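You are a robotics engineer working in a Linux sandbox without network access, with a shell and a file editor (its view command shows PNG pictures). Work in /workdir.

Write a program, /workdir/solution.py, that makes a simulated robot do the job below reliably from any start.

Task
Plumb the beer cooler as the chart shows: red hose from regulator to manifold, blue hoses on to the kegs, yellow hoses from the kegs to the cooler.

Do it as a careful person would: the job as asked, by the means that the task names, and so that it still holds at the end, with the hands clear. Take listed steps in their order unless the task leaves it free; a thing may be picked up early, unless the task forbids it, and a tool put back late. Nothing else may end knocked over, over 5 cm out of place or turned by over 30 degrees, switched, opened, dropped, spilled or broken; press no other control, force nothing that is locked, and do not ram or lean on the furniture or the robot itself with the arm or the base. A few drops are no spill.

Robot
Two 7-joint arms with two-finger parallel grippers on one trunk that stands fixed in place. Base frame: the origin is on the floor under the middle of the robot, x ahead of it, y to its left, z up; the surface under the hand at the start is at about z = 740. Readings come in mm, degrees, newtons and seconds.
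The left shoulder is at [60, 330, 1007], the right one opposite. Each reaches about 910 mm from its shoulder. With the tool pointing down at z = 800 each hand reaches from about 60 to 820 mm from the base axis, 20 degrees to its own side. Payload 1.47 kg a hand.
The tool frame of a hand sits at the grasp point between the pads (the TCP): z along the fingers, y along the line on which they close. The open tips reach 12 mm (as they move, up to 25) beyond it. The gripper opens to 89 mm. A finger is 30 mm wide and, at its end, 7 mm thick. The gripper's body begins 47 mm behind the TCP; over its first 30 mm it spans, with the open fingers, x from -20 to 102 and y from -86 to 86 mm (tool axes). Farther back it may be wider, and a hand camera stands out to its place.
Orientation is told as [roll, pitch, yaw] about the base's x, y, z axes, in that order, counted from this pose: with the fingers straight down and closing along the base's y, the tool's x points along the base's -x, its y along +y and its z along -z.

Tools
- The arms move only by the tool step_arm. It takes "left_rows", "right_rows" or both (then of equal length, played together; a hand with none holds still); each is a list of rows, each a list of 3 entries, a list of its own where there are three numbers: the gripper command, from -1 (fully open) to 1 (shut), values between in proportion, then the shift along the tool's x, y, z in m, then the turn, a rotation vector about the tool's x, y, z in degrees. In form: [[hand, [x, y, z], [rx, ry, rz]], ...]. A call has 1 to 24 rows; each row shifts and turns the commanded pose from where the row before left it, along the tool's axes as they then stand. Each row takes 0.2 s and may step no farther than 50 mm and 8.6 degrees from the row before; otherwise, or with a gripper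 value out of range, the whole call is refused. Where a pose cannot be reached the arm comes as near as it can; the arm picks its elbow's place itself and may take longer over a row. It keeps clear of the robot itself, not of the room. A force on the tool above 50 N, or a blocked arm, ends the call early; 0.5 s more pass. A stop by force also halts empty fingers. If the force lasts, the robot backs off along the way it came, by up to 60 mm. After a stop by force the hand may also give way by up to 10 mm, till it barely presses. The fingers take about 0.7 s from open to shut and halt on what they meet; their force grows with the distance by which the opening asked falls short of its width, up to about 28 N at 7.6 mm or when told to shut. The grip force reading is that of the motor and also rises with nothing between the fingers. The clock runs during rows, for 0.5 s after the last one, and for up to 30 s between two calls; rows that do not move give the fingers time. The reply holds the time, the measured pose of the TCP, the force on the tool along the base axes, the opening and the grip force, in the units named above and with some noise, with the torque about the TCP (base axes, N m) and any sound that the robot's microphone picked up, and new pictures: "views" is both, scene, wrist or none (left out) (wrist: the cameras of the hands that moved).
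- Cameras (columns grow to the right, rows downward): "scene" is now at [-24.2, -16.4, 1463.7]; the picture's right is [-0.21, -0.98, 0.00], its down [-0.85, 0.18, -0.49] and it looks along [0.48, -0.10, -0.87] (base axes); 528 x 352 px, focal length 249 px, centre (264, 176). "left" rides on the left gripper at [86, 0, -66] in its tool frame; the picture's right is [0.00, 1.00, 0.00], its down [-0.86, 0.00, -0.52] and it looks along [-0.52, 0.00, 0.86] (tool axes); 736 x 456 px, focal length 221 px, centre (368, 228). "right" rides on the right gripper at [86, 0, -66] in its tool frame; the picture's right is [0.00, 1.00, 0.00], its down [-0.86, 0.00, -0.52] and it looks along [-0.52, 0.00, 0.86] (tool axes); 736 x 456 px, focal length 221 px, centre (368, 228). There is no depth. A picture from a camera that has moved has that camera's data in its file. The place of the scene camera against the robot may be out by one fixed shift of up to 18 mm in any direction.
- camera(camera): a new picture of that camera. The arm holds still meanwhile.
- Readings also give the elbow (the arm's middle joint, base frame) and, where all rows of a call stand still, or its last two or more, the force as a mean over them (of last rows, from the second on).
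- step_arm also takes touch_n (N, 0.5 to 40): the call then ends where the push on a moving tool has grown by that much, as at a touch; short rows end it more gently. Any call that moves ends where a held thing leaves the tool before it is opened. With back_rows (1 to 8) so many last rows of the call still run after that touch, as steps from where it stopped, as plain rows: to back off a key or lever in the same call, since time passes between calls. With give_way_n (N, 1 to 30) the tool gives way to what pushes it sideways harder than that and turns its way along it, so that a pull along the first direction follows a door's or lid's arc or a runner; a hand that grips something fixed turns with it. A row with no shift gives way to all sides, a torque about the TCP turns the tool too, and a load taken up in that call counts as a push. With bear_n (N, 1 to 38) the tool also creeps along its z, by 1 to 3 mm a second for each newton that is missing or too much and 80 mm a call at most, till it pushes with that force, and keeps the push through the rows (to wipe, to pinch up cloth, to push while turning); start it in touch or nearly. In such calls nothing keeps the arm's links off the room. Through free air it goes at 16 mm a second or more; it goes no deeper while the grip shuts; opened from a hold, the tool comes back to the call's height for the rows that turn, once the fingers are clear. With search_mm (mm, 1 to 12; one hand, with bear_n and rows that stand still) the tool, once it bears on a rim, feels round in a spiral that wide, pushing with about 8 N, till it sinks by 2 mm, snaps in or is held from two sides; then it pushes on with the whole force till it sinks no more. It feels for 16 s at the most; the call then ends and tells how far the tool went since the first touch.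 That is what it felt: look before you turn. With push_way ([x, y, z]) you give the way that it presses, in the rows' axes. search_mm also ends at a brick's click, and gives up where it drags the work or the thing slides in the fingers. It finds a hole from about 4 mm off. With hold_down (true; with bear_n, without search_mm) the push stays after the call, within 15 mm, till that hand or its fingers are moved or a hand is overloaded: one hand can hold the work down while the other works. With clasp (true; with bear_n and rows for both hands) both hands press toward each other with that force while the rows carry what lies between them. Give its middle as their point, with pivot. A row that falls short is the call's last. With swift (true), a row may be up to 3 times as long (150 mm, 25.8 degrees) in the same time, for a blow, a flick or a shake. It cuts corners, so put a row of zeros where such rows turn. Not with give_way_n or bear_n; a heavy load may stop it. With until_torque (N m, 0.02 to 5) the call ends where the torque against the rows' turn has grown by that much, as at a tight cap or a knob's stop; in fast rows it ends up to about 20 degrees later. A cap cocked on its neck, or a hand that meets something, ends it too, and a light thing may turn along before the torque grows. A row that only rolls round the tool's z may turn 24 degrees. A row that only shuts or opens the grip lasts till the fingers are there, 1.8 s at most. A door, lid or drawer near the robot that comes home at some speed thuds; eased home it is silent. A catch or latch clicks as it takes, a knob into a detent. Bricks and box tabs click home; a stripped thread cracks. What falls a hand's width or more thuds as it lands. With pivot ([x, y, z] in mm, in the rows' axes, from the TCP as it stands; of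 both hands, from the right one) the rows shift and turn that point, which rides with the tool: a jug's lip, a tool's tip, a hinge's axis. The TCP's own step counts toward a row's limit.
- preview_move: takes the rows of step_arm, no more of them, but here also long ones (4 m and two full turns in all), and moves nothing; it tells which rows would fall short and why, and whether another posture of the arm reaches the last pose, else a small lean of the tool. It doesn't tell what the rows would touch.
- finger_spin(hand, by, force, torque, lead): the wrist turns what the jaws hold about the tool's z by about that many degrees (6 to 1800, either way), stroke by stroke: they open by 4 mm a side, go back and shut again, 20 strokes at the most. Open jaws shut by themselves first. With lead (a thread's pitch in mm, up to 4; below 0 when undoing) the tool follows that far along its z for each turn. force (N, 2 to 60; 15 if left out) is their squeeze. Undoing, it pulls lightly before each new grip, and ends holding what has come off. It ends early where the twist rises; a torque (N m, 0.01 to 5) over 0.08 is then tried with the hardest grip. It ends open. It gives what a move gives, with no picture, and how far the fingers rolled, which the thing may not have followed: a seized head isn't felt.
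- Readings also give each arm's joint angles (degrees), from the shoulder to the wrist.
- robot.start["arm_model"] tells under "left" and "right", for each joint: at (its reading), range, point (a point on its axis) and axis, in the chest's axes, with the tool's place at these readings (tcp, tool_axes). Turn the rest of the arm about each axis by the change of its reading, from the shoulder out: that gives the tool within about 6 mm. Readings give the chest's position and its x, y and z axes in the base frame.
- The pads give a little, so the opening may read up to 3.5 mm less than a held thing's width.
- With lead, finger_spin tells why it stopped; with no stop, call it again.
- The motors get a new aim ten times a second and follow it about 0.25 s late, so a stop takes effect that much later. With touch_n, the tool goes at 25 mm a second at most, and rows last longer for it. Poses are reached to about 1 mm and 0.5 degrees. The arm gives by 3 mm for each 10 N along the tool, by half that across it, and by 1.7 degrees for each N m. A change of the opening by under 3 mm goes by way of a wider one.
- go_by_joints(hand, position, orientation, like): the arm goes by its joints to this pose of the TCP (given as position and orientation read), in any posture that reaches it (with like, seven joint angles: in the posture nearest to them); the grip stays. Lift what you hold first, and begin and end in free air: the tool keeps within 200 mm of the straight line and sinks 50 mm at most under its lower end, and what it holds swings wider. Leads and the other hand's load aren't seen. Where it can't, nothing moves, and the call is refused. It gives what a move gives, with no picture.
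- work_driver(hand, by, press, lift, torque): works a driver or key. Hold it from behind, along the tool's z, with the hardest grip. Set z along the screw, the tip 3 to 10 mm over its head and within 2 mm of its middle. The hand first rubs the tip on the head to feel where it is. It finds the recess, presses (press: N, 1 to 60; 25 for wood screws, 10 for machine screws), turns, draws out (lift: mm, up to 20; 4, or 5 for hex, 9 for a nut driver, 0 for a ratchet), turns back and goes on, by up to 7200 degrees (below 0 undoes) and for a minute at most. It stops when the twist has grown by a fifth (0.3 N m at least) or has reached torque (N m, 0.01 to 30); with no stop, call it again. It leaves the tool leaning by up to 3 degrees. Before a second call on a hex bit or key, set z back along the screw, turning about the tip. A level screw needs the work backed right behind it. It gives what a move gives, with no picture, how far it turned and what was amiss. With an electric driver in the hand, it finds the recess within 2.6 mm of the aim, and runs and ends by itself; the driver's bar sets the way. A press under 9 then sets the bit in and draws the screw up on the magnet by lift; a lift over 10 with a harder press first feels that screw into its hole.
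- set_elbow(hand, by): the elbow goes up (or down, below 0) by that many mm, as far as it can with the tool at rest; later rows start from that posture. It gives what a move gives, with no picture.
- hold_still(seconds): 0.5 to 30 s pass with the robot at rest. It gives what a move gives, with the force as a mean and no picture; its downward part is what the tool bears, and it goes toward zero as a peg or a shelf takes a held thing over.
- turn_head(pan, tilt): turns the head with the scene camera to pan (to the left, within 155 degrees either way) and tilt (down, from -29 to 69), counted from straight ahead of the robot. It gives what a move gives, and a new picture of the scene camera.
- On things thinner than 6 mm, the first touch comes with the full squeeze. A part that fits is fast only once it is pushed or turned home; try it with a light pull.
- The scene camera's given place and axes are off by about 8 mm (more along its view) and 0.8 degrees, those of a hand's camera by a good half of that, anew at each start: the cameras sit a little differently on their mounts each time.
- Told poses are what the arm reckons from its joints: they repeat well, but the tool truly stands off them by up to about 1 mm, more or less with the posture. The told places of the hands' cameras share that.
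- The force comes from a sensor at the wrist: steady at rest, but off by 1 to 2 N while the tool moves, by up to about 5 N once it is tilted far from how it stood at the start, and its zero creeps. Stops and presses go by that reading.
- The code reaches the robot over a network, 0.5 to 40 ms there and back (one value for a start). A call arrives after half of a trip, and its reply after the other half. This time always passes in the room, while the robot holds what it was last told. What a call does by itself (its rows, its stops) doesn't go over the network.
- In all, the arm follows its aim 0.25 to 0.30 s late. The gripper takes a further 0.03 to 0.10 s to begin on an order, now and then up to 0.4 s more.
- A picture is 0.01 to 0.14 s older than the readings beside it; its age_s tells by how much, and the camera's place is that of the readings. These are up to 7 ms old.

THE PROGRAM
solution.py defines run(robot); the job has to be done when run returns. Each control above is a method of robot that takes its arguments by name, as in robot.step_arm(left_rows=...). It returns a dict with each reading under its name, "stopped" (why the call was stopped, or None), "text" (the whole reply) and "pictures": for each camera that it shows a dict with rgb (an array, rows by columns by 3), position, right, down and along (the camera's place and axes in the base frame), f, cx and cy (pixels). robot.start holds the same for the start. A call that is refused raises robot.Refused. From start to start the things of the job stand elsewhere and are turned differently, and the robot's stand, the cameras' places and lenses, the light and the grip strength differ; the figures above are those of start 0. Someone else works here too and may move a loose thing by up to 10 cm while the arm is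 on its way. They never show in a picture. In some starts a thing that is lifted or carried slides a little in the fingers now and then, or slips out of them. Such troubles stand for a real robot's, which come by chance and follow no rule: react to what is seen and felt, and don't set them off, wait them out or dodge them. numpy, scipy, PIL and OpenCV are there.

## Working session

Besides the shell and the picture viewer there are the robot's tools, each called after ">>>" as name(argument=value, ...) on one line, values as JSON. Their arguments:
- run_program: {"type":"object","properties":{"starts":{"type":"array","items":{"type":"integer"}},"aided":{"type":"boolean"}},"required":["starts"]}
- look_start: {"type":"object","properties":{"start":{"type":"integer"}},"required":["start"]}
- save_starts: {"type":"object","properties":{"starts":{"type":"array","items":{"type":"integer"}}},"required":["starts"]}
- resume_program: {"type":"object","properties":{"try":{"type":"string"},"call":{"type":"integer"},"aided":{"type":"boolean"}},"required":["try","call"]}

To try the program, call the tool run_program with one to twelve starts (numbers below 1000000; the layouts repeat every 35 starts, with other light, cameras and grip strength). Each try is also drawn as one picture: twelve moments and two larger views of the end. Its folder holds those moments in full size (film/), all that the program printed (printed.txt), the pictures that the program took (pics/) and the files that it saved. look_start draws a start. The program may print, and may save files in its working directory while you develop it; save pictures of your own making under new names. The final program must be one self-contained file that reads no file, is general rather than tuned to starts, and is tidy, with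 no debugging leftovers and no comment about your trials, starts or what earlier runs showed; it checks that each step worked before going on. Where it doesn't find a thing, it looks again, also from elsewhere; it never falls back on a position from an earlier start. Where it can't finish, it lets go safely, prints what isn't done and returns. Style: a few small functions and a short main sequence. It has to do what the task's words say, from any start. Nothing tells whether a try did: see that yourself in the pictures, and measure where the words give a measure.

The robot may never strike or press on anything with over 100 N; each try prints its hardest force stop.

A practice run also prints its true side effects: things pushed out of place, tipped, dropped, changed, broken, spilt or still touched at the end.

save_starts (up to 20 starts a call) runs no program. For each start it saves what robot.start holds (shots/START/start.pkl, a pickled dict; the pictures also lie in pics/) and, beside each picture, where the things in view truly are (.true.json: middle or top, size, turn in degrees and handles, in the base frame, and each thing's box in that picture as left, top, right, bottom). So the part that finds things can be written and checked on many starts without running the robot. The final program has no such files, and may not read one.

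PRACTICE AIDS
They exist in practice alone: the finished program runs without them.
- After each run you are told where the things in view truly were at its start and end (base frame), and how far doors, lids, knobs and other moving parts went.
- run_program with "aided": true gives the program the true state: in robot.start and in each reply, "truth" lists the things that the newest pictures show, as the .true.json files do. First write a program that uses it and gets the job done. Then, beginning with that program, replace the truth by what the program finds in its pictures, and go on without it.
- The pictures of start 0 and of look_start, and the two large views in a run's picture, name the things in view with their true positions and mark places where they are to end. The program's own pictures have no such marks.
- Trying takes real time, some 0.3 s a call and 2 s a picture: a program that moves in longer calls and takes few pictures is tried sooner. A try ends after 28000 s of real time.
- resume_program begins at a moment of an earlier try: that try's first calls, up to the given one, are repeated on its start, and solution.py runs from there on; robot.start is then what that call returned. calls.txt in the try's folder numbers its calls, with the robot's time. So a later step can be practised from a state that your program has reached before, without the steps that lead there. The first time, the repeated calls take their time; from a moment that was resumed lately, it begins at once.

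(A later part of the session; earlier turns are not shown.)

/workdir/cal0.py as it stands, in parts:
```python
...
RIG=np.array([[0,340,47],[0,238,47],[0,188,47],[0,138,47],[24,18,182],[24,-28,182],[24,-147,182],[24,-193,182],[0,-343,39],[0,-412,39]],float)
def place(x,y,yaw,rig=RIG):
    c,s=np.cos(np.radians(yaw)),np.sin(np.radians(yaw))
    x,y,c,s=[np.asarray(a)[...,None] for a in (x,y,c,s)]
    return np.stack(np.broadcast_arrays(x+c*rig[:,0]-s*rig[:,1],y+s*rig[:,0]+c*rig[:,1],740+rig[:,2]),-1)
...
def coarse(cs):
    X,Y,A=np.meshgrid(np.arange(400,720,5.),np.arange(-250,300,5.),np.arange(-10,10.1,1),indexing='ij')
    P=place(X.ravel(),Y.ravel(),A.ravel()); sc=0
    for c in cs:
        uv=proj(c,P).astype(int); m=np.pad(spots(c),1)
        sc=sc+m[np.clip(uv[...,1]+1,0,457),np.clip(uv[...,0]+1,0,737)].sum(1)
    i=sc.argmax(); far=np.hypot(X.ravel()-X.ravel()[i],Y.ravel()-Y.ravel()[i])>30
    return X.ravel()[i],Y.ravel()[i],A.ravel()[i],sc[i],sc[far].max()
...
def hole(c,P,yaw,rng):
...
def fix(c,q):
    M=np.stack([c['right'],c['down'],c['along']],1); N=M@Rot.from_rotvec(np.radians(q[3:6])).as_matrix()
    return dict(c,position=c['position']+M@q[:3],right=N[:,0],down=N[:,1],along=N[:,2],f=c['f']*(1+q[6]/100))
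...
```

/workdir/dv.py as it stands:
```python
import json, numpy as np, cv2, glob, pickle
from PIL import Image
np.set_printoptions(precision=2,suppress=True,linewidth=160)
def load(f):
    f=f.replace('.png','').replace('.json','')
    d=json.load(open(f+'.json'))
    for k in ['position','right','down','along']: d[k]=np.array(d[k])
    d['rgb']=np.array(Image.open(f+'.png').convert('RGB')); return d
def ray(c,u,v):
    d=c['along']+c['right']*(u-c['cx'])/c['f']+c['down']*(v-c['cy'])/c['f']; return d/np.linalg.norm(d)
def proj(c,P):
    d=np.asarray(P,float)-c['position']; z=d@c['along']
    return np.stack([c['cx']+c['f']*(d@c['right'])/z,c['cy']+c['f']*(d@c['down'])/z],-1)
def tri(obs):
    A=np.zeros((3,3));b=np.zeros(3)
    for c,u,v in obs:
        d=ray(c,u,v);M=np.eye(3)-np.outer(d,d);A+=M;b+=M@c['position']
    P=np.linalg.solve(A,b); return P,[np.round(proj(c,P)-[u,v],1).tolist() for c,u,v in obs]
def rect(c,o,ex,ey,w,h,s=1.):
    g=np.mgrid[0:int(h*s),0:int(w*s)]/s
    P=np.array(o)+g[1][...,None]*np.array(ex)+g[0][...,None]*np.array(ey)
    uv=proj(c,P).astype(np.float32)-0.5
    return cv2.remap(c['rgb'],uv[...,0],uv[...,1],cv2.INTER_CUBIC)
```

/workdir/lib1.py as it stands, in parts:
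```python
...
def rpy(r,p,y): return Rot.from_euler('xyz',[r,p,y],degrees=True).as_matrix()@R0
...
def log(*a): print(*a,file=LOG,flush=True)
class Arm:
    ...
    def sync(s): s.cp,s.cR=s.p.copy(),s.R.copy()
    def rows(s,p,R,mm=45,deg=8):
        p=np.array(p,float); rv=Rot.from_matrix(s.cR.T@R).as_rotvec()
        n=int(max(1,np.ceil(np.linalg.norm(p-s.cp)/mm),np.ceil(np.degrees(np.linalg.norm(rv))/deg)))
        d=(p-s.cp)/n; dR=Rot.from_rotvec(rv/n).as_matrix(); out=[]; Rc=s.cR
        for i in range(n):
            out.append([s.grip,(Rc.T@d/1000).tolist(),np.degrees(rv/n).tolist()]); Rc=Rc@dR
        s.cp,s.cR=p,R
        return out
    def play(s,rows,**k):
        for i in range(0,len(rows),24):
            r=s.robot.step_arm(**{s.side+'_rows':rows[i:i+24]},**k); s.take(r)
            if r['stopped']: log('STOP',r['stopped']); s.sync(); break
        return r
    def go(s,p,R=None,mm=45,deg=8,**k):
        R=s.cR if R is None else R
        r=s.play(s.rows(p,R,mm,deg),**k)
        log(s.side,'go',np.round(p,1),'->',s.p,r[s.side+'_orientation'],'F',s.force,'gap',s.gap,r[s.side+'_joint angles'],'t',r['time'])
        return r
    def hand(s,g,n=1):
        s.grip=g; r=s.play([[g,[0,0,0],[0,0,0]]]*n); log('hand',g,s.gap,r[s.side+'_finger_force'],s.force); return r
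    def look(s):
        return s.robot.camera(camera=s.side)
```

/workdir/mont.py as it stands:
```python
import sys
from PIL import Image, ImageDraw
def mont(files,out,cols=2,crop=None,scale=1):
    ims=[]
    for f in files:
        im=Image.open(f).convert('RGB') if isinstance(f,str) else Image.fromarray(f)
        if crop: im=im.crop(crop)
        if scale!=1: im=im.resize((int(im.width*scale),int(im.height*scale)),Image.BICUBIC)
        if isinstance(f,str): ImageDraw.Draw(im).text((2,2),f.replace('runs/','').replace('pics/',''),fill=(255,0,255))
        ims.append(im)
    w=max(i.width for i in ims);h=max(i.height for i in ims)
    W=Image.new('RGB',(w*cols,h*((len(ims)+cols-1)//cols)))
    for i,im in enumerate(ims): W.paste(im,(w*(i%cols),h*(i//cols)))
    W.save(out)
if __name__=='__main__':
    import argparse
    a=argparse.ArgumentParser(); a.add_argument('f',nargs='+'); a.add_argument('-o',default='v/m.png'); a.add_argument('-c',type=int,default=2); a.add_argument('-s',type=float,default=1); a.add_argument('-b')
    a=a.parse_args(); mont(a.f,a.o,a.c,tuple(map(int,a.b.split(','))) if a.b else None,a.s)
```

View /workdir/v/m.png

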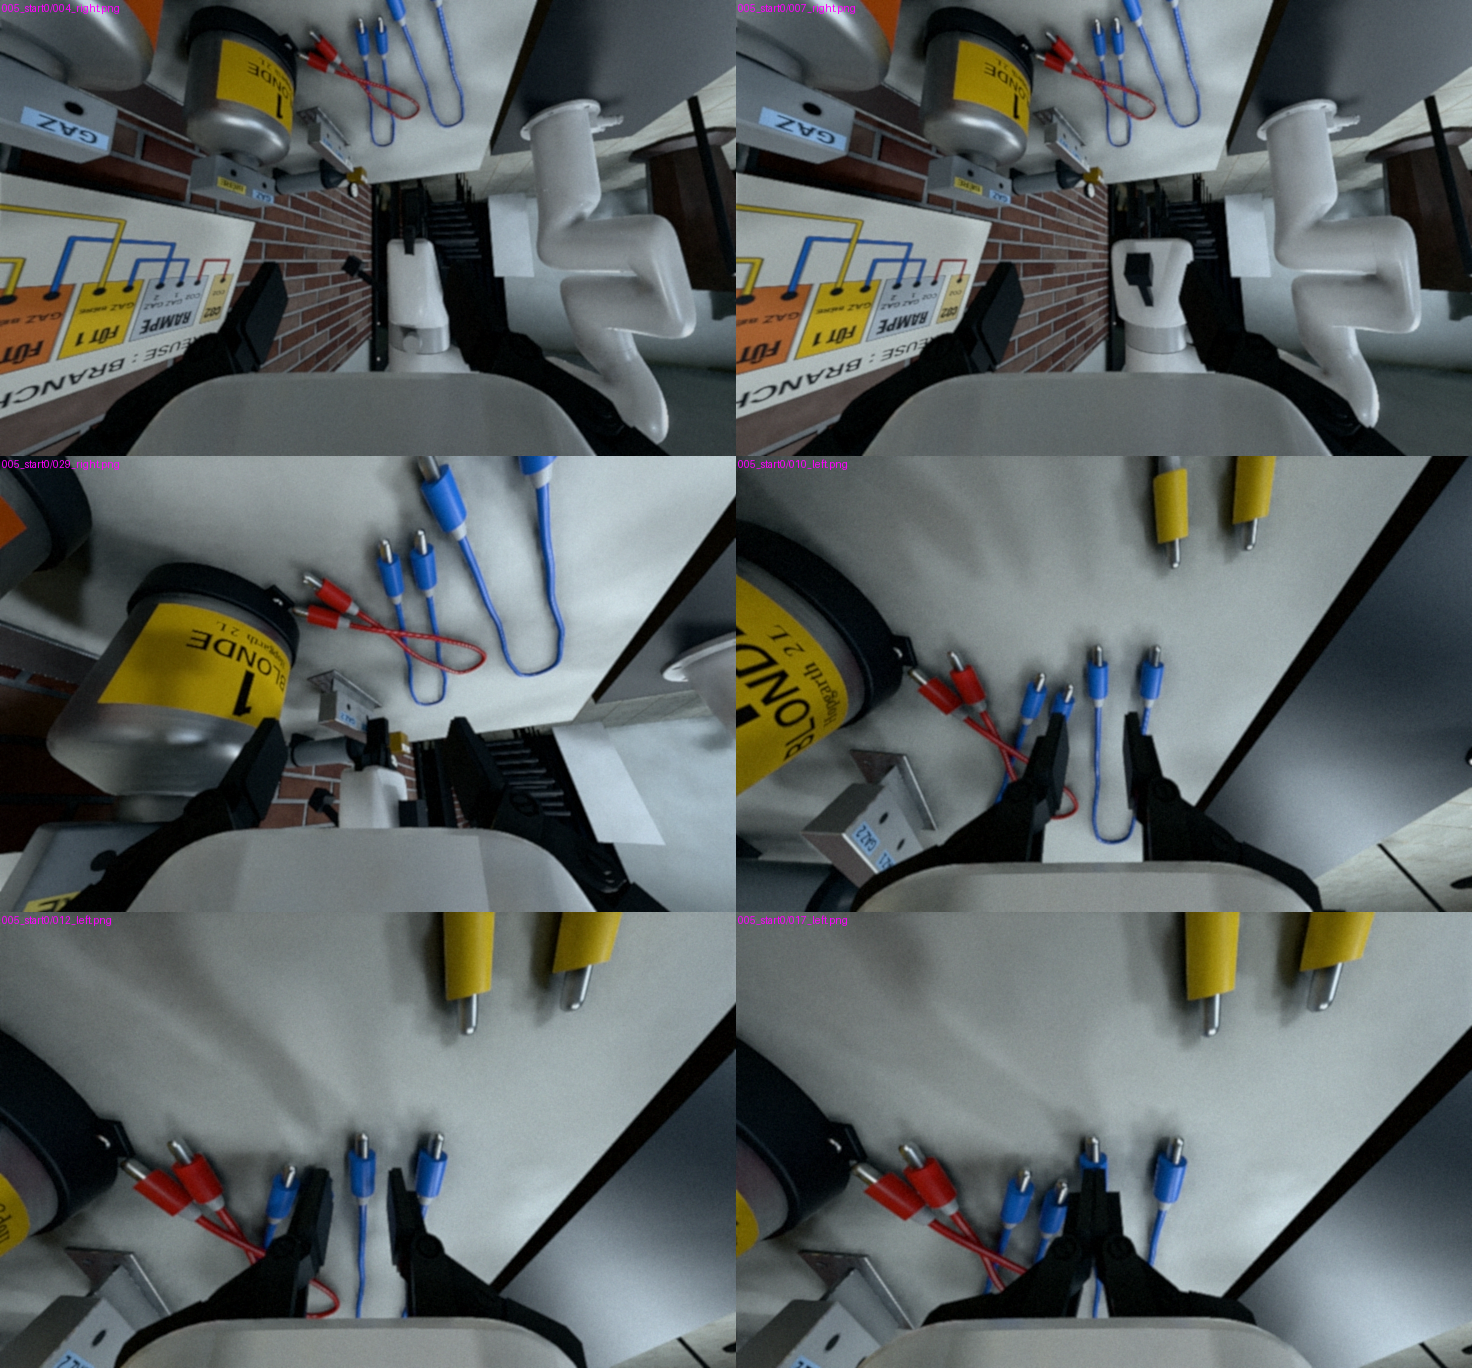

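```bash
cd /workdir; cat >> lib1.py <<'EOF'
    def fine(s,p,R=None,n=2,**k):
        R=s.cR if R is None else R
        s.go(p,R,**k)
        for i in range(n):
            s.sync(); s.go(p,R)
def extra(r):
    log('   ',[l for l in r['text'].split('\n') if not l.startswith(('left_','right_','chest','head','time','left joints','right joints'))])
def plugs(r,col='blue'):
    log([(t['centre'],t['tilt']) for t in r['truth'] if t['name']==col+' hose plug'])
EOF
cat lib1.py > solution.py; cat >> solution.py <<'EOF'
def run(robot):
    L=Arm(robot,'left'); R=Arm(robot,'right')
    R.go([330,-330,1000],rpy(0,0,0))
    C=np.array([289,-11,748.]); a=np.degrees(np.arctan2(-24,3)); d=np.array([np.cos(np.radians(a)),np.sin(np.radians(a)),0])
    G=rpy(0,0,a+180); L.grip=.45
    P=C-d*6
    L.go(P+[0,0,80],G)
    L.fine(P+[0,0,40],G); L.look()
    extra(L.go(P+[0,0,10],G,mm=3,touch_n=3))
    L.sync(); L.go(L.cp+[0,0,1.5],G)
    L.hand(1); r=L.look(); plugs(r)
    off=C-L.p
    L.go(L.cp+[0,0,80],G); plugs(L.look())
    G=rpy(0,0,180)
    z=790-off[2]
    L.go([420,195,z+20],G,mm=25); plugs(L.look())
    R.go([440,60,830],rpy(0,-35,70))
    L.fine([460,195,z],G,mm=25); plugs(L.look()); R.look()
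    extra(L.go([490,195,z],G,mm=2,touch_n=4)); plugs(L.look())
    extra(L.play([[1,[0,0,0],[0,0,0]]]*4,bear_n=20,push_way=[1,0,0],search_mm=4)); log(L.p,L.force); plugs(L.look())
    for i in range(8):
        extra(L.go(L.cp-[1,0,0]))
    plugs(L.look())
    L.go(L.cp+[2,0,0])
    L.hand(.3); L.go(L.cp+[0,0,80]); plugs(R.look()); L.look()
EOF
```

```text
(no output)
```

>>> run_program(starts=[0], aided=true)

```text
start 0: the program ran to its end; ended at 36 s after 38 calls; force stops 1, the hardest at 50 N; side effects: none; picture: runs/006_start0/film.png
truly, at the start (base frame, mm): red hose middle [382.0, 126.0, 748.0]; red hose plug middle [454.0, 31.0, 749.0], turned -87.0 degrees; red hose plug middle [431.0, 16.0, 748.0], turned -159.0 degrees; blue hose middle [401.0, 181.0, 744.0]; blue hose plug middle [356.0, 31.0, 748.0], turned 90.0 degrees; blue hose plug middle [380.0, 24.0, 748.0], turned 147.0 degrees; blue hose middle [285.0, 147.0, 744.0]; blue hose plug middle [289.0, -11.0, 748.0], turned 162.0 degrees; blue hose plug middle [331.0, -5.0, 748.0], turned 46.0 degrees; yellow hose middle [477.0, -326.0, 744.0]; yellow hose plug middle [412.0, -181.0, 748.0], turned 41.0 degrees; yellow hose plug middle [453.0, -170.0, 748.0], turned 141.0 degrees; yellow hose middle [347.0, -265.0, 744.0]; yellow hose plug middle [268.0, -127.0, 748.0], turned 47.0 degrees; yellow hose plug middle [307.0, -111.0, 748.0], turned 146.0 degrees
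truly, at the end (base frame, mm): red hose middle [382.0, 126.0, 748.0]; red hose plug middle [454.0, 31.0, 749.0], turned -87.0 degrees; red hose plug middle [431.0, 16.0, 748.0], turned -159.0 degrees; blue hose middle [401.0, 181.0, 744.0]; blue hose plug middle [356.0, 31.0, 748.0], turned 90.0 degrees; blue hose plug middle [380.0, 24.0, 748.0], turned 147.0 degrees; blue hose middle [324.0, 218.0, 754.0]; blue hose plug middle [485.0, 195.0, 790.0], turned 50.0 degrees; blue hose plug middle [322.0, 53.0, 748.0], turned 0.0 degrees; yellow hose middle [477.0, -326.0, 744.0]; yellow hose plug middle [412.0, -181.0, 748.0], turned 41.0 degrees; yellow hose plug middle [453.0, -170.0, 748.0], turned 141.0 degrees; yellow hose middle [347.0, -265.0, 744.0]; yellow hose plug middle [268.0, -127.0, 748.0], turned 47.0 degrees; yellow hose plug middle [307.0, -111.0, 748.0], turned 146.0 degrees
```

```bash
cd /workdir; D=$(ls -d runs/* | tail -1); cut -c1-230 $D/log.txt; python3 mont.py $(ls $D/pics/*.png | sed -n '5,7p;10,11p;13p')
```

```text
right go [ 330 -330 1000] -> [ 330.3 -329.7 1000.5] [0.0, 0.1, -0.1] F [-0.1  0.3  0.4] gap 88.9 [37.4, -48.3, -27.7, 145.7, -20.6, 79.9, -158.0] t 2.5
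left go [288.3  -5.  828. ] -> [288.1  -5.4 828. ] [0.2, -0.2, 97.2] F [-0.1 -0.1  0. ] gap 24.7 [83.1, 1.6, -27.3, 140.8, 1.3, 38.1, -28.1] t 5.8
left go [288.3  -5.  788. ] -> [288.1  -4.8 787.9] [0.3, -0.3, 97.1] F [ 0.1  0.1 -0.1] gap 24.7 [81.9, 8.3, -25.6, 141.9, 7.2, 31.2, -32.5] t 6.5
left go [288.3  -5.  788. ] -> [288.7  -6.1 788.2] [-0.1, 0.4, 97.1] F [ 0.   0.1 -0.3] gap 24.7 [81.9, 8.1, -25.6, 142.3, 7.2, 30.2, -32.5] t 7.5
left go [288.3  -5.  788. ] -> [287.8  -4.5 787.8] [-0.2, -0.1, 97.1] F [ 0.   0.  -0.5] gap 24.7 [82.1, 8.0, -25.7, 142.4, 6.4, 30.5, -31.7] t 8.2
STOP stopped in row 10 (left hand): the force on the tool changed by as much as was asked; the commanded pose now lies on the row's line, as far along as the tool got
left go [288.3  -5.  758. ] -> [288.3  -4.5 765.2] [-0.2, -0.1, 97.1] F [-0.1  0.  -0.2] gap 24.7 [80.6, 12.1, -23.6, 142.5, 10.4, 26.7, -34.8] t 10.7
    ["stopped in row 10 (left hand): the force on the tool changed by as much as was asked; the commanded pose now lies on the row's line, as far along as the tool got"]
left go [288.3  -4.5 766.7] -> [287.7  -4.  766.4] [-0.2, -0.1, 97.1] F [-0.1  0.1 -0.2] gap 24.7 [80.7, 11.8, -23.7, 142.7, 10.0, 26.9, -34.4] t 11.4
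hand 1 16.0 28.2 [ 0.2 -0.1 -0.1]
[([356.0, 31.0, 748.0], 90), ([380.0, 24.0, 748.0], 90), ([289.0, -12.0, 748.0], 90), ([331.0, -5.0, 748.0], 90)]
left go [288.3  -4.5 846.7] -> [288.   -4.5 846.6] [0.1, 0.0, 97.1] F [-0.1  0.1 -0.4] gap 16.0 [81.4, -1.4, -25.7, 140.3, -0.8, 41.0, -26.6] t 13.4
[([356.0, 31.0, 748.0], 90), ([380.0, 24.0, 748.0], 90), ([289.0, -12.0, 828.0], 90), ([334.0, -12.0, 748.0], 90)]
left go [420.  195.  828.6] -> [419.7 195.9 829. ] [0.0, -0.2, -179.9] F [-0.1  0.2 -0.3] gap 16.0 [57.3, -3.1, -37.1, 145.3, -3.0, 37.4, 22.8] t 16.2
[([356.0, 31.0, 748.0], 90), ([380.0, 24.0, 748.0], 90), ([427.0, 196.0, 810.0], 90), ([316.0, 61.0, 748.0], 90)]
STOP stopped in row 10 (right hand): the force on the tool passed its limit at 50 N (the readings are from after the stop); the commanded pose is now the measured one
right go [440  60 830] -> [433.2  38.  841.2] [1.9, -32.6, 65.2] F [-2.   0.6  1.5] gap 88.9 [150.6, -33.5, -116.7, 134.8, -61.2, 7.7, -163.3] t 18.9
left go [460.  195.  808.6] -> [459.5 195.7 808.4] [-0.2, -0.2, 180.0] F [-0.3  0.1 -0.5] gap 16.0 [55.4, 8.5, -36.4, 138.1, 8.5, 35.6, 12.3] t 19.9
left go [460.  195.  808.6] -> [460.1 195.5 809.2] [-0.1, 0.3, 180.0] F [ 0.  -0.3 -0.7] gap 16.0 [55.6, 8.2, -36.5, 138.5, 8.1, 35.0, 12.6] t 20.6
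left go [460.  195.  808.6] -> [459.9 194.3 808.1] [-0.2, -0.2, 179.9] F [ 0.  -0.1 -0.3] gap 16.0 [55.5, 8.7, -36.3, 138.0, 8.6, 35.6, 12.4] t 21.3
[([356.0, 31.0, 748.0], 90), ([380.0, 24.0, 748.0], 90), ([468.0, 195.0, 790.0], 90), ([319.0, 58.0, 748.0], 90)]
STOP stopped in row 6 (left hand): the force on the tool changed by as much as was asked; the commanded pose now lies on the row's line, as far along as the tool got
left go [490.  195.  808.6] -> [468.2 194.6 808.6] [-0.2, -0.1, 180.0] F [0.  0.2 0.3] gap 16.0 [54.7, 10.0, -35.9, 136.3, 9.7, 36.1, 11.2] t 23.2
    ['stops so far: 1, the hardest at 50 N', "stopped in row 6 (left hand): the force on the tool changed by as much as was asked; the commanded pose now lies on the row's line, as far along as the tool got"]
[([356.0, 31.0, 748.0], 90), ([380.0, 24.0, 748.0], 90), ([476.0, 195.0, 790.0], 90), ([320.0, 56.0, 748.0], 90)]
STOP stopped in row 4 (left hand): it sank and bears again, or is held from two sides; the commanded pose is now the measured one
    ['the left tool went since the first touch: [7.1, 0.3, 0.6]', 'heard: snap', 'stops so far: 1, the hardest at 50 N', 'stopped in row 4 (left hand): it sank and bears again, or is held from two sides; the commanded pose is now 
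[481.2 194.9 809.3] [ 0.2 -0.4 -1.1]
[([356.0, 31.0, 748.0], 90), ([380.0, 24.0, 748.0], 90), ([488.0, 195.0, 791.0], 88), ([322.0, 53.0, 748.0], 90)]
left go [480.2 194.9 809.3] -> [481.2 194.9 809.2] [0.4, -2.6, 179.2] F [ 2.6 -0.5 -1.7] gap 16.0 [51.6, 13.4, -34.3, 131.4, 13.4, 40.7, 6.7] t 27.8
    ['stops so far: 1, the hardest at 50 N']
left go [479.2 194.9 809.3] -> [481.2 194.9 809.2] [0.5, -2.5, 179.2] F [ 4.5 -0.7 -2.5] gap 16.0 [51.6, 13.3, -34.3, 131.6, 13.4, 40.5, 6.7] t 28.6
    ['stops so far: 1, the hardest at 50 N']
left go [478.2 194.9 809.3] -> [481.1 194.9 809.1] [0.5, -2.4, 179.3] F [ 7.1 -0.2 -3.8] gap 16.0 [51.7, 13.2, -34.3, 131.7, 13.3, 40.3, 6.8] t 29.3
    ['stops so far: 1, the hardest at 50 N']
left go [477.2 194.9 809.3] -> [481.1 194.8 809.1] [0.5, -2.4, 179.3] F [ 6.9 -0.1 -3.7] gap 16.0 [51.7, 13.2, -34.4, 131.7, 13.3, 40.2, 6.8] t 30.0
    ['stops so far: 1, the hardest at 50 N']
left go [476.2 194.9 809.3] -> [481.  194.9 809.1] [0.5, -2.3, 179.3] F [ 9.  -0.6 -4.8] gap 16.0 [51.7, 13.1, -34.4, 131.8, 13.3, 40.1, 6.9] t 30.8
    ['stops so far: 1, the hardest at 50 N']
left go [475.2 194.9 809.3] -> [480.  194.9 809.2] [0.5, -2.2, 179.2] F [ 9.9 -1.1 -5.4] gap 16.0 [51.8, 12.9, -34.4, 132.1, 13.1, 39.9, 7.0] t 31.5
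    ['stops so far: 1, the hardest at 50 N']
left go [474.2 194.9 809.3] -> [479.1 194.9 809.2] [0.5, -2.3, 179.2] F [10.4 -1.3 -6.9] gap 16.0 [51.9, 12.7, -34.4, 132.2, 13.0, 40.0, 7.1] t 32.2
    ['stops so far: 1, the hardest at 50 N']
left go [473.2 194.9 809.3] -> [478.  195.1 809.2] [0.5, -2.2, 179.2] F [10.  -1.1 -5.3] gap 16.0 [52.0, 12.6, -34.4, 132.5, 12.9, 39.8, 7.2] t 33.0
    ['stops so far: 1, the hardest at 50 N']
[([356.0, 31.0, 748.0], 90), ([380.0, 24.0, 748.0], 90), ([485.0, 195.0, 790.0], 89), ([322.0, 53.0, 748.0], 90)]
left go [475.2 194.9 809.3] -> [478.  195.1 809.3] [0.4, -2.5, 179.3] F [ 8.2 -0.5 -5.8] gap 16.0 [51.9, 12.7, -34.4, 132.3, 12.9, 40.1, 7.2] t 33.7
hand 0.3 31.2 0.0 [-0.1  0.1 -0.5]
left go [475.2 194.9 889.3] -> [475.2 195.3 890. ] [0.4, -2.7, 179.3] F [-0.1  0.3 -0.5] gap 31.2 [53.3, 1.3, -36.0, 128.6, 2.4, 52.8, 15.1] t 36.0
[([356.0, 31.0, 748.0], 90), ([380.0, 24.0, 748.0], 90), ([485.0, 195.0, 790.0], 89), ([322.0, 53.0, 748.0], 90)]
```

View /workdir/v/m.png

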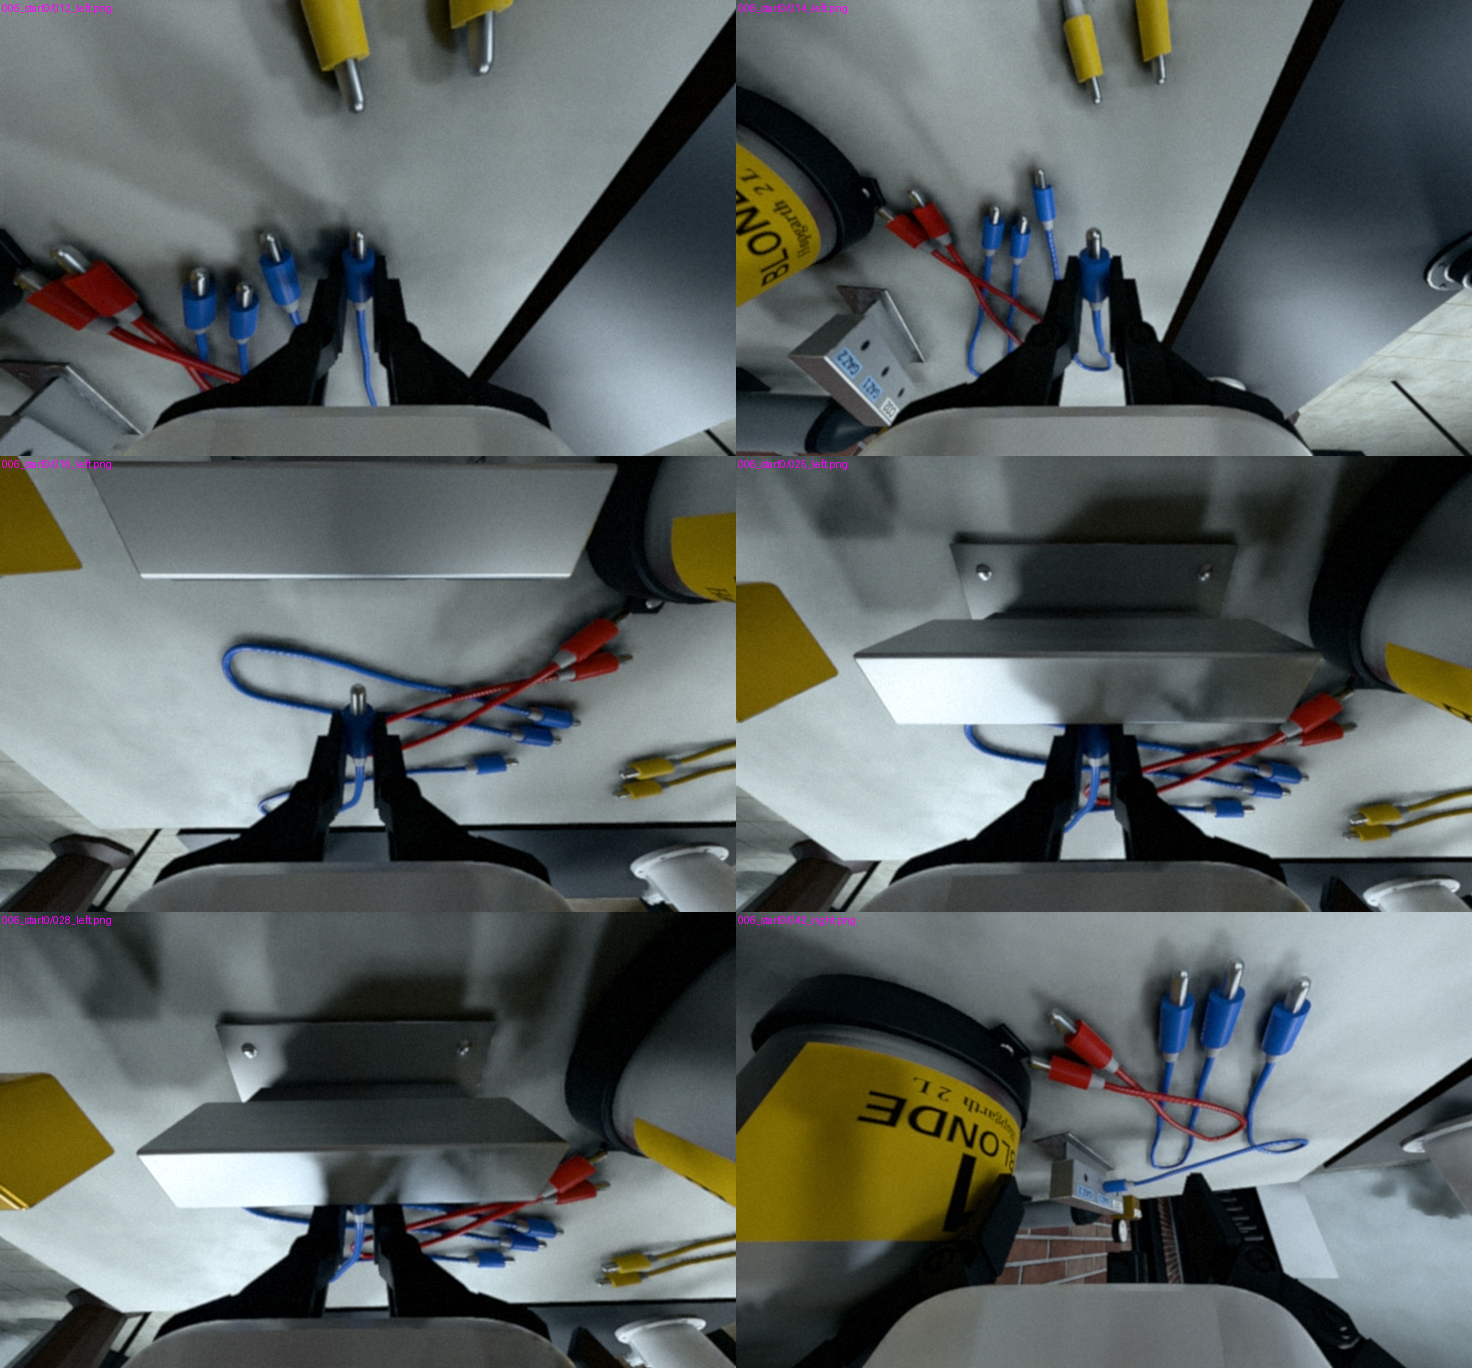

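```bash
cd /workdir
cat > cal1.py <<'EOF'
from cal0 import *
import cal0
RIG[:]=np.array([[0,350,50],[0,245,50],[0,195,50],[0,145,50],[28,24,188],[28,-24,188],[28,-146,188],[28,-194,188],[0,-341,50],[0,-409,50]],float)
def calib(cs,x,y,yaw,zp=1.):
    v=np.r_[x,y,yaw,0,np.zeros(6)]
    for rng in (16,8,5):
        P=place(*v[:3])+[0,0,v[3]]
        obs=[(c,i,uv) for c in cs for i in range(10) if (uv:=hole(fix(c,np.r_[v[4:],0]),P[i],v[2],rng)) is not None]
        def res(v):
            P=place(*v[:3])+[0,0,v[3]]
            return np.concatenate([proj(fix(c,np.r_[v[4:],0]),P[i])-uv for c,i,uv in obs]+[v[3:]/np.array([zp,6,6,6,.5,.5,.5])*.3])
        r=least_squares(res,v,loss='soft_l1',f_scale=.5); v=r.x
    return v,len(obs),np.sqrt(np.mean(r.fun[:-7]**2))
if __name__=='__main__':
  out={}
  for s in [0,4,9,12,18,19,25,28]:
    log=pickle.load(open(f'runs/004_start{s}/log.pkl','rb'))
    cs=[r['pictures'][r['side']]|{'k':int(r['side']=='right'),'p':np.array(r[r['side']+'_position']),'R':rpy(*r[r['side']+'_orientation'])} for r in log]
    x,y,yaw,a,b=coarse([cs[0],cs[9]]); print(s,x,y,yaw,a,b)
    out[s]=[]
    for k in (0,9):
        v,n,e=calib(cs[k:k+9],x,y,yaw,5); print('  ',v,n,round(e,2))
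        v,n,e=calib(cs[k:k+9],x,y,yaw,.1)
        out[s]+=[fix(c,np.r_[v[4:],0])|{'rig':v[:3]} for c in cs[k:k+9]]
  pickle.dump(out,open('cal004.pkl','wb'))
EOF
python3 cal1.py
cat > wire.py <<'EOF'
from dv import *
import itertools
from mont import mont
D=pickle.load(open('cal004.pkl','rb'))
B=[(0,36,330,370,32,76),(20,34,332,368,80,118),(0,28,122,268,32,76),(5,55,130,260,0,3),(28,72,-46,46,172,214),(28,72,-216,-124,172,214),(0,40,-435,-315,32,76),(40,210,-465,-285,0,200),(-26,-10,-10,10,0,6),(-26,-10,-180,-160,0,6)]
C=[(50,0,56,20,135),(50,-170,56,20,135),(50,0,61,0,20),(50,-170,61,0,20)]
def draw(c,S=2):
    im=cv2.resize(c['rgb'],None,fx=S,fy=S,interpolation=cv2.INTER_CUBIC); o=np.array([*c['rig'][:2],740])
    def line(a,b):
        if min((a+o-c['position'])@c['along'],(b+o-c['position'])@c['along'])<10: return
        cv2.line(im,*[tuple(np.round(proj(c,p+o)*S-.5).astype(int).tolist()) for p in (a,b)],(255,0,255),1)
    for b in B:
        P=np.array(list(itertools.product(b[:2],b[2:4],b[4:])))
        for i in range(8):
            for k in (1,2,4):
                if not i&k: line(P[i],P[i|k])
    for x,y,r,z0,z1 in C:
        for z in (z0,z1):
            t=np.linspace(0,2*np.pi,40); P=np.c_[x+r*np.cos(t),y+r*np.sin(t),t*0+z]
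            for a,b in zip(P,P[1:]): line(a,b)
    return im
mont([draw(D[9][2])[350:850],draw(D[18][13])[300:850],draw(D[9][0])[400:850]],'v/m.png',1)
EOF
python3 wire.py
```

```text
Traceback (most recent call last):
  File "/workdir/cal1.py", line 18, in <module>
    cs=[r['pictures'][r['side']]|{'k':int(r['side']=='right'),'p':np.array(r[r['side']+'_position']),'R':rpy(*r[r['side']+'_orientation'])} for r in log]
                                                                           ~^^^^^^^^^^^^^^^^^^^^^^^
KeyError: 'left_position'
Traceback (most recent call last):
  File "/workdir/wire.py", line 4, in <module>
    D=pickle.load(open('cal004.pkl','rb'))
                  ~~~~^^^^^^^^^^^^^^^^^^^
FileNotFoundError: [Errno 2] No such file or directory: 'cal004.pkl'
```

View /workdir/v/m.png

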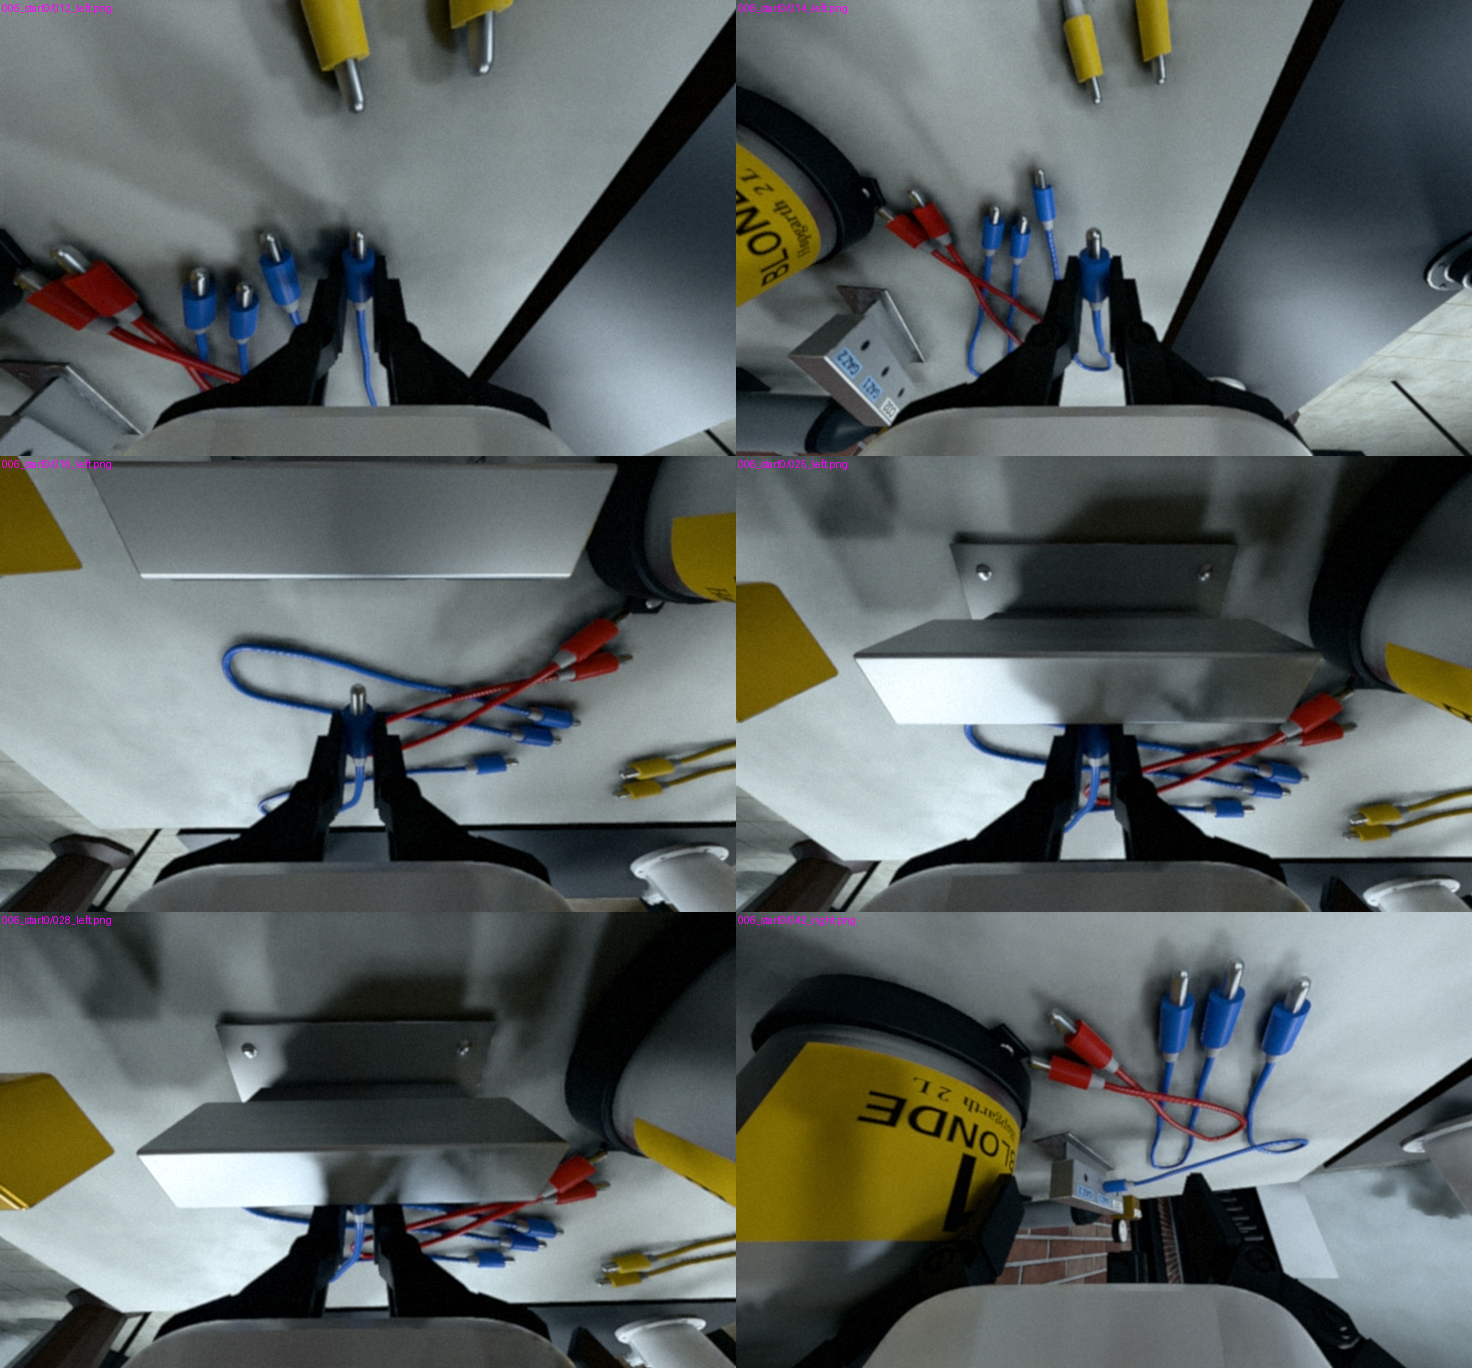

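```bash
cd /workdir; sed -i "s/,'p':np.array(r\[r\['side'\]+'_position'\]),'R':rpy(\*r\[r\['side'\]+'_orientation'\])//" cal1.py; python3 cal1.py && python3 wire.py; python3 -c "
from dv import *
from lib0 import rpy
o=[];a=[]
for s in range(35):
    st=pickle.load(open(f'shots/{s}/start.pkl','rb'))
    for k in ('left','right'):
        c=st['pictures'][k];R=rpy(*st[k+'_orientation']); o.append((c['position']-st[k+'_position'])@R); a.append(np.r_[c['along']@R,c['right']@R])
np.set_printoptions(precision=4);print(np.mean(o,0),np.std(o,0),np.mean(a,0),np.std(a,0))"
```

```text
0 500.0 -10.0 1.0 1.5136104 1.2894516
   [499.6   -1.15  -0.23  -0.62   4.16  -1.05  -4.33  -0.25   0.32   0.26] 55 0.59
   [499.67  -1.22  -0.14   1.83   1.64   5.16 -11.59  -0.36  -0.03   0.17] 47 0.29
4 595.0 -45.0 0.0 2.0178454 1.4281939
   [599.75 -50.19   0.11   0.54  -2.43   7.19  -5.52  -0.06   0.24   0.39] 52 0.19
   [599.67 -50.27   0.1    1.02   1.18   0.94   0.49   0.26  -0.35   0.05] 50 0.14
9 495.0 -90.0 0.0 2.3193007 1.4849384
   [ 498.38 -100.27   -0.09   -0.61   -4.65   -0.39    0.3     0.1    -0.13   -0.26] 54 0.2
   [498.95 -99.3    0.12   0.94  -5.34  -0.49  -2.84  -0.01  -0.37   0.44] 55 0.3
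12 550.0 245.0 -6.0 1.5465977 1.5298191
   [545.92 303.47 -51.17   0.    -0.    -0.     0.    -0.    -0.    -0.  ] 0 nan
   [553.89 227.8  -21.42   0.88  -0.    -4.9    5.53   0.25   0.07  -0.22] 2 0.04
18 600.0 95.0 0.0 2.702846 1.7200686
   [599.7   98.87  -0.17   0.58  -0.73   1.48  -3.27  -0.47   0.07  -0.3 ] 53 0.17
   [599.69 100.68   0.01  -0.3    3.89  -0.75   1.6   -0.04  -0.06  -0.18] 48 0.2
19 505.0 -100.0 0.0 1.9596548 1.5790191
   [499.11 -99.44   0.03  -0.59   1.47  -2.93  -2.79   0.17  -0.07   0.62] 51 0.14
   [ 500.03 -100.34   -0.1     1.12    1.46    0.49    5.27    0.34   -0.2    -0.47] 56 0.33
25 605.0 -45.0 0.0 2.3103838 1.8872149
   [600.92 -49.79   0.07   0.59  -2.92  -0.89   8.96   0.21  -0.53   0.16] 58 0.19
   [599.7  -50.72   0.01   1.41  -1.17   0.61  -6.04   0.05  -0.57   0.2 ] 51 0.19
28 605.0 45.0 0.0 2.132598 1.5605943
   [600.05  49.61   0.05  -0.84  -0.45   0.43   2.99   0.16  -0.08   0.44] 54 0.4
   [599.4   49.81  -0.     0.28   3.74  -1.96   1.44   0.14   0.51  -0.21] 51 0.18
[ 86.4508   0.066  -66.4317] [0.4404 0.3717 0.5067] [-0.517   0.0002  0.856   0.0003  1.     -0.0001] [0.0009 0.0009 0.0005 0.0008 0.     0.0009]
numpy/_core/fromnumeric.py:3860: RuntimeWarning: Mean of empty slice.
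  return _methods._mean(a, axis=axis, dtype=dtype,
numpy/_core/_methods.py:144: RuntimeWarning: invalid value encountered in scalar divide
  ret = ret.dtype.type(ret / rcount)
```

View /workdir/v/m.png

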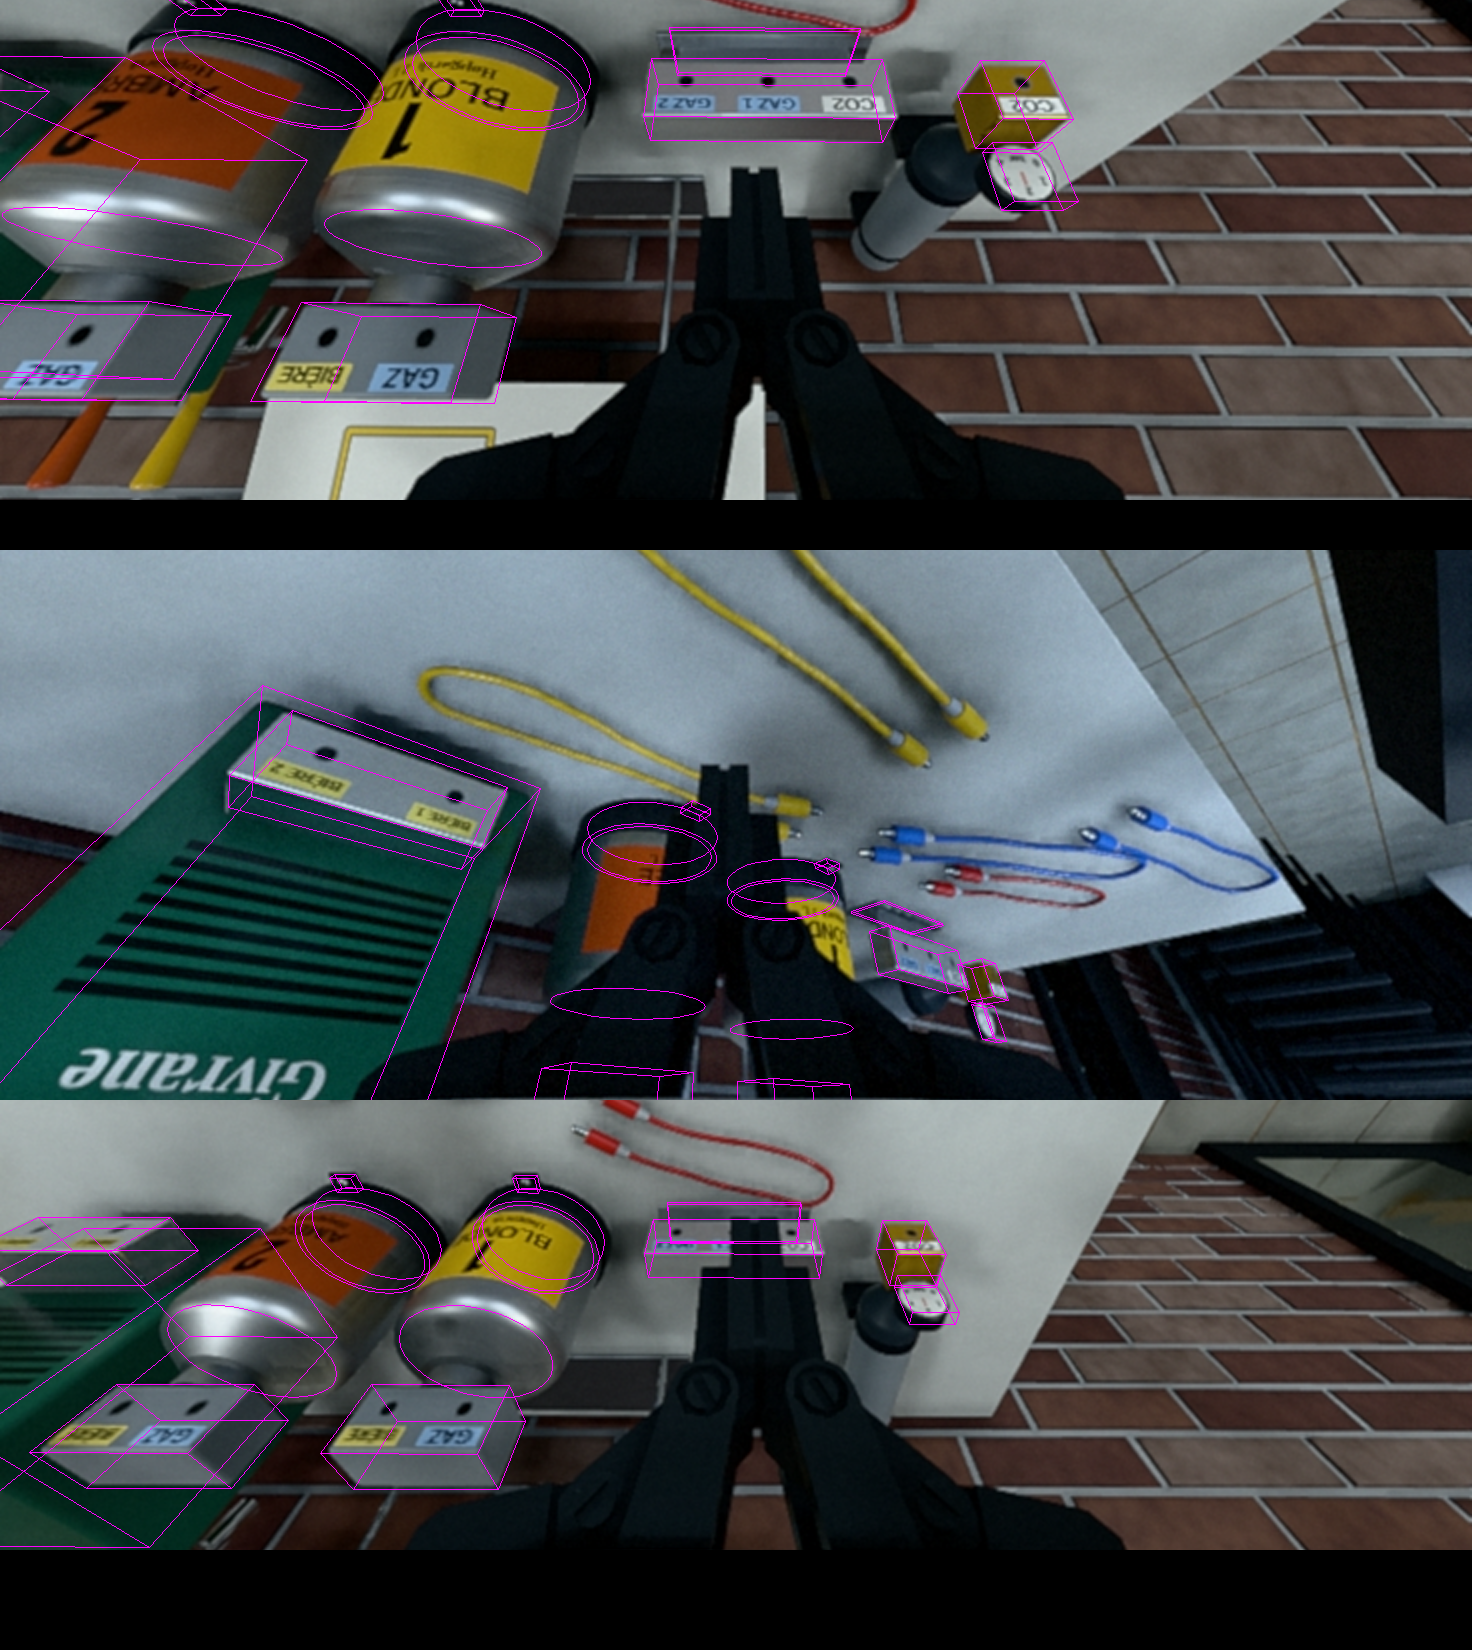

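```bash
cd /workdir; cat lib1.py > solution.py; cat >> solution.py <<'EOF'
def run(robot):
    L=Arm(robot,'left'); R=Arm(robot,'right')
    R.go([330,-330,1000],rpy(0,0,0))
    def pv(A,*poses):
        cp,cR=A.cp,A.cR; rows=[]
        for p,Q in poses: rows+=A.rows(p,Q,1000,60)
        A.cp,A.cR=cp,cR
        return robot.preview_move(**{A.side+'_rows':rows})['text']
    for x in (280,260,240,220,200): log('PV',x,pv(R,([x,-330,766],rpy(0,0,-90))))
    R.go([330,-200,1000],rpy(0,0,-120));R.go([330,-200,900],rpy(0,0,90))
    for p in ([480,-241,808],[580,-241,808],[480,-340,808],[480,-509,808],[580,-459,808]):
        log('PV',p,pv(R,([330,-130,766],rpy(0,0,90)),(np.array(p)+[-100,0,40],rpy(0,0,0)),(p,rpy(0,0,0))))
    R.go([420,-241,850],rpy(0,0,0)); R.go([330,-330,1000],rpy(0,0,90))
    C=np.array([289,-11,748.]); a=np.degrees(np.arctan2(-24,3)); d=np.array([np.cos(np.radians(a)),np.sin(np.radians(a)),0])
    G=rpy(0,0,a+180); L.grip=.45
    P=C-d*6
    L.go(P+[0,0,80],G)
    L.go(P+[0,0,18.5],G,mm=10)
    L.hand(1)
    L.go(L.cp+[0,0,80],G)
    G=rpy(0,0,180); z=808.5
    L.go([420,195,z+20],G,mm=25)
    for dy,dz,pit,yaw in [(0,0,0,0),(1.5,0,0,0),(3,0,0,0),(0,1.5,0,0),(0,3,0,0),(0,-3,0,0),(3,4,0,0),(0,0,5,0),(0,0,-5,0),(0,0,0,4),(0,0,-12,0),(0,0,12,0)]:
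        G=rpy(0,pit,180+yaw); log('TEST',dy,dz,pit,yaw)
        L.go(np.array([496,195+dy,790+dz])-G@[33.5,0,18.5],G,mm=15)
        r=L.play([[1,[0,0,0],[0,0,0]]]*4,bear_n=20,push_way=(G.T@[1,0,0]).tolist(),search_mm=5)
        log('RES',L.p,r['left_orientation'],L.force,r['time'],{k:v for k,v in r.items() if k.startswith(('heard','the '))})
        log('RES',[(t['centre'],t['tilt']) for t in L.look()['truth'] if t['name']=='blue hose plug' and t['centre'][2]>770])
        r=L.go(L.cp-[35,0,0],mm=5); log('RES',r.get('heard'))
    L.go([400,100,1100],rpy(0,-20,0),mm=25); L.look();L.go([400,250,1000],rpy(0,-20,0),mm=25); L.look()
EOF
```

```text
(no output)
```

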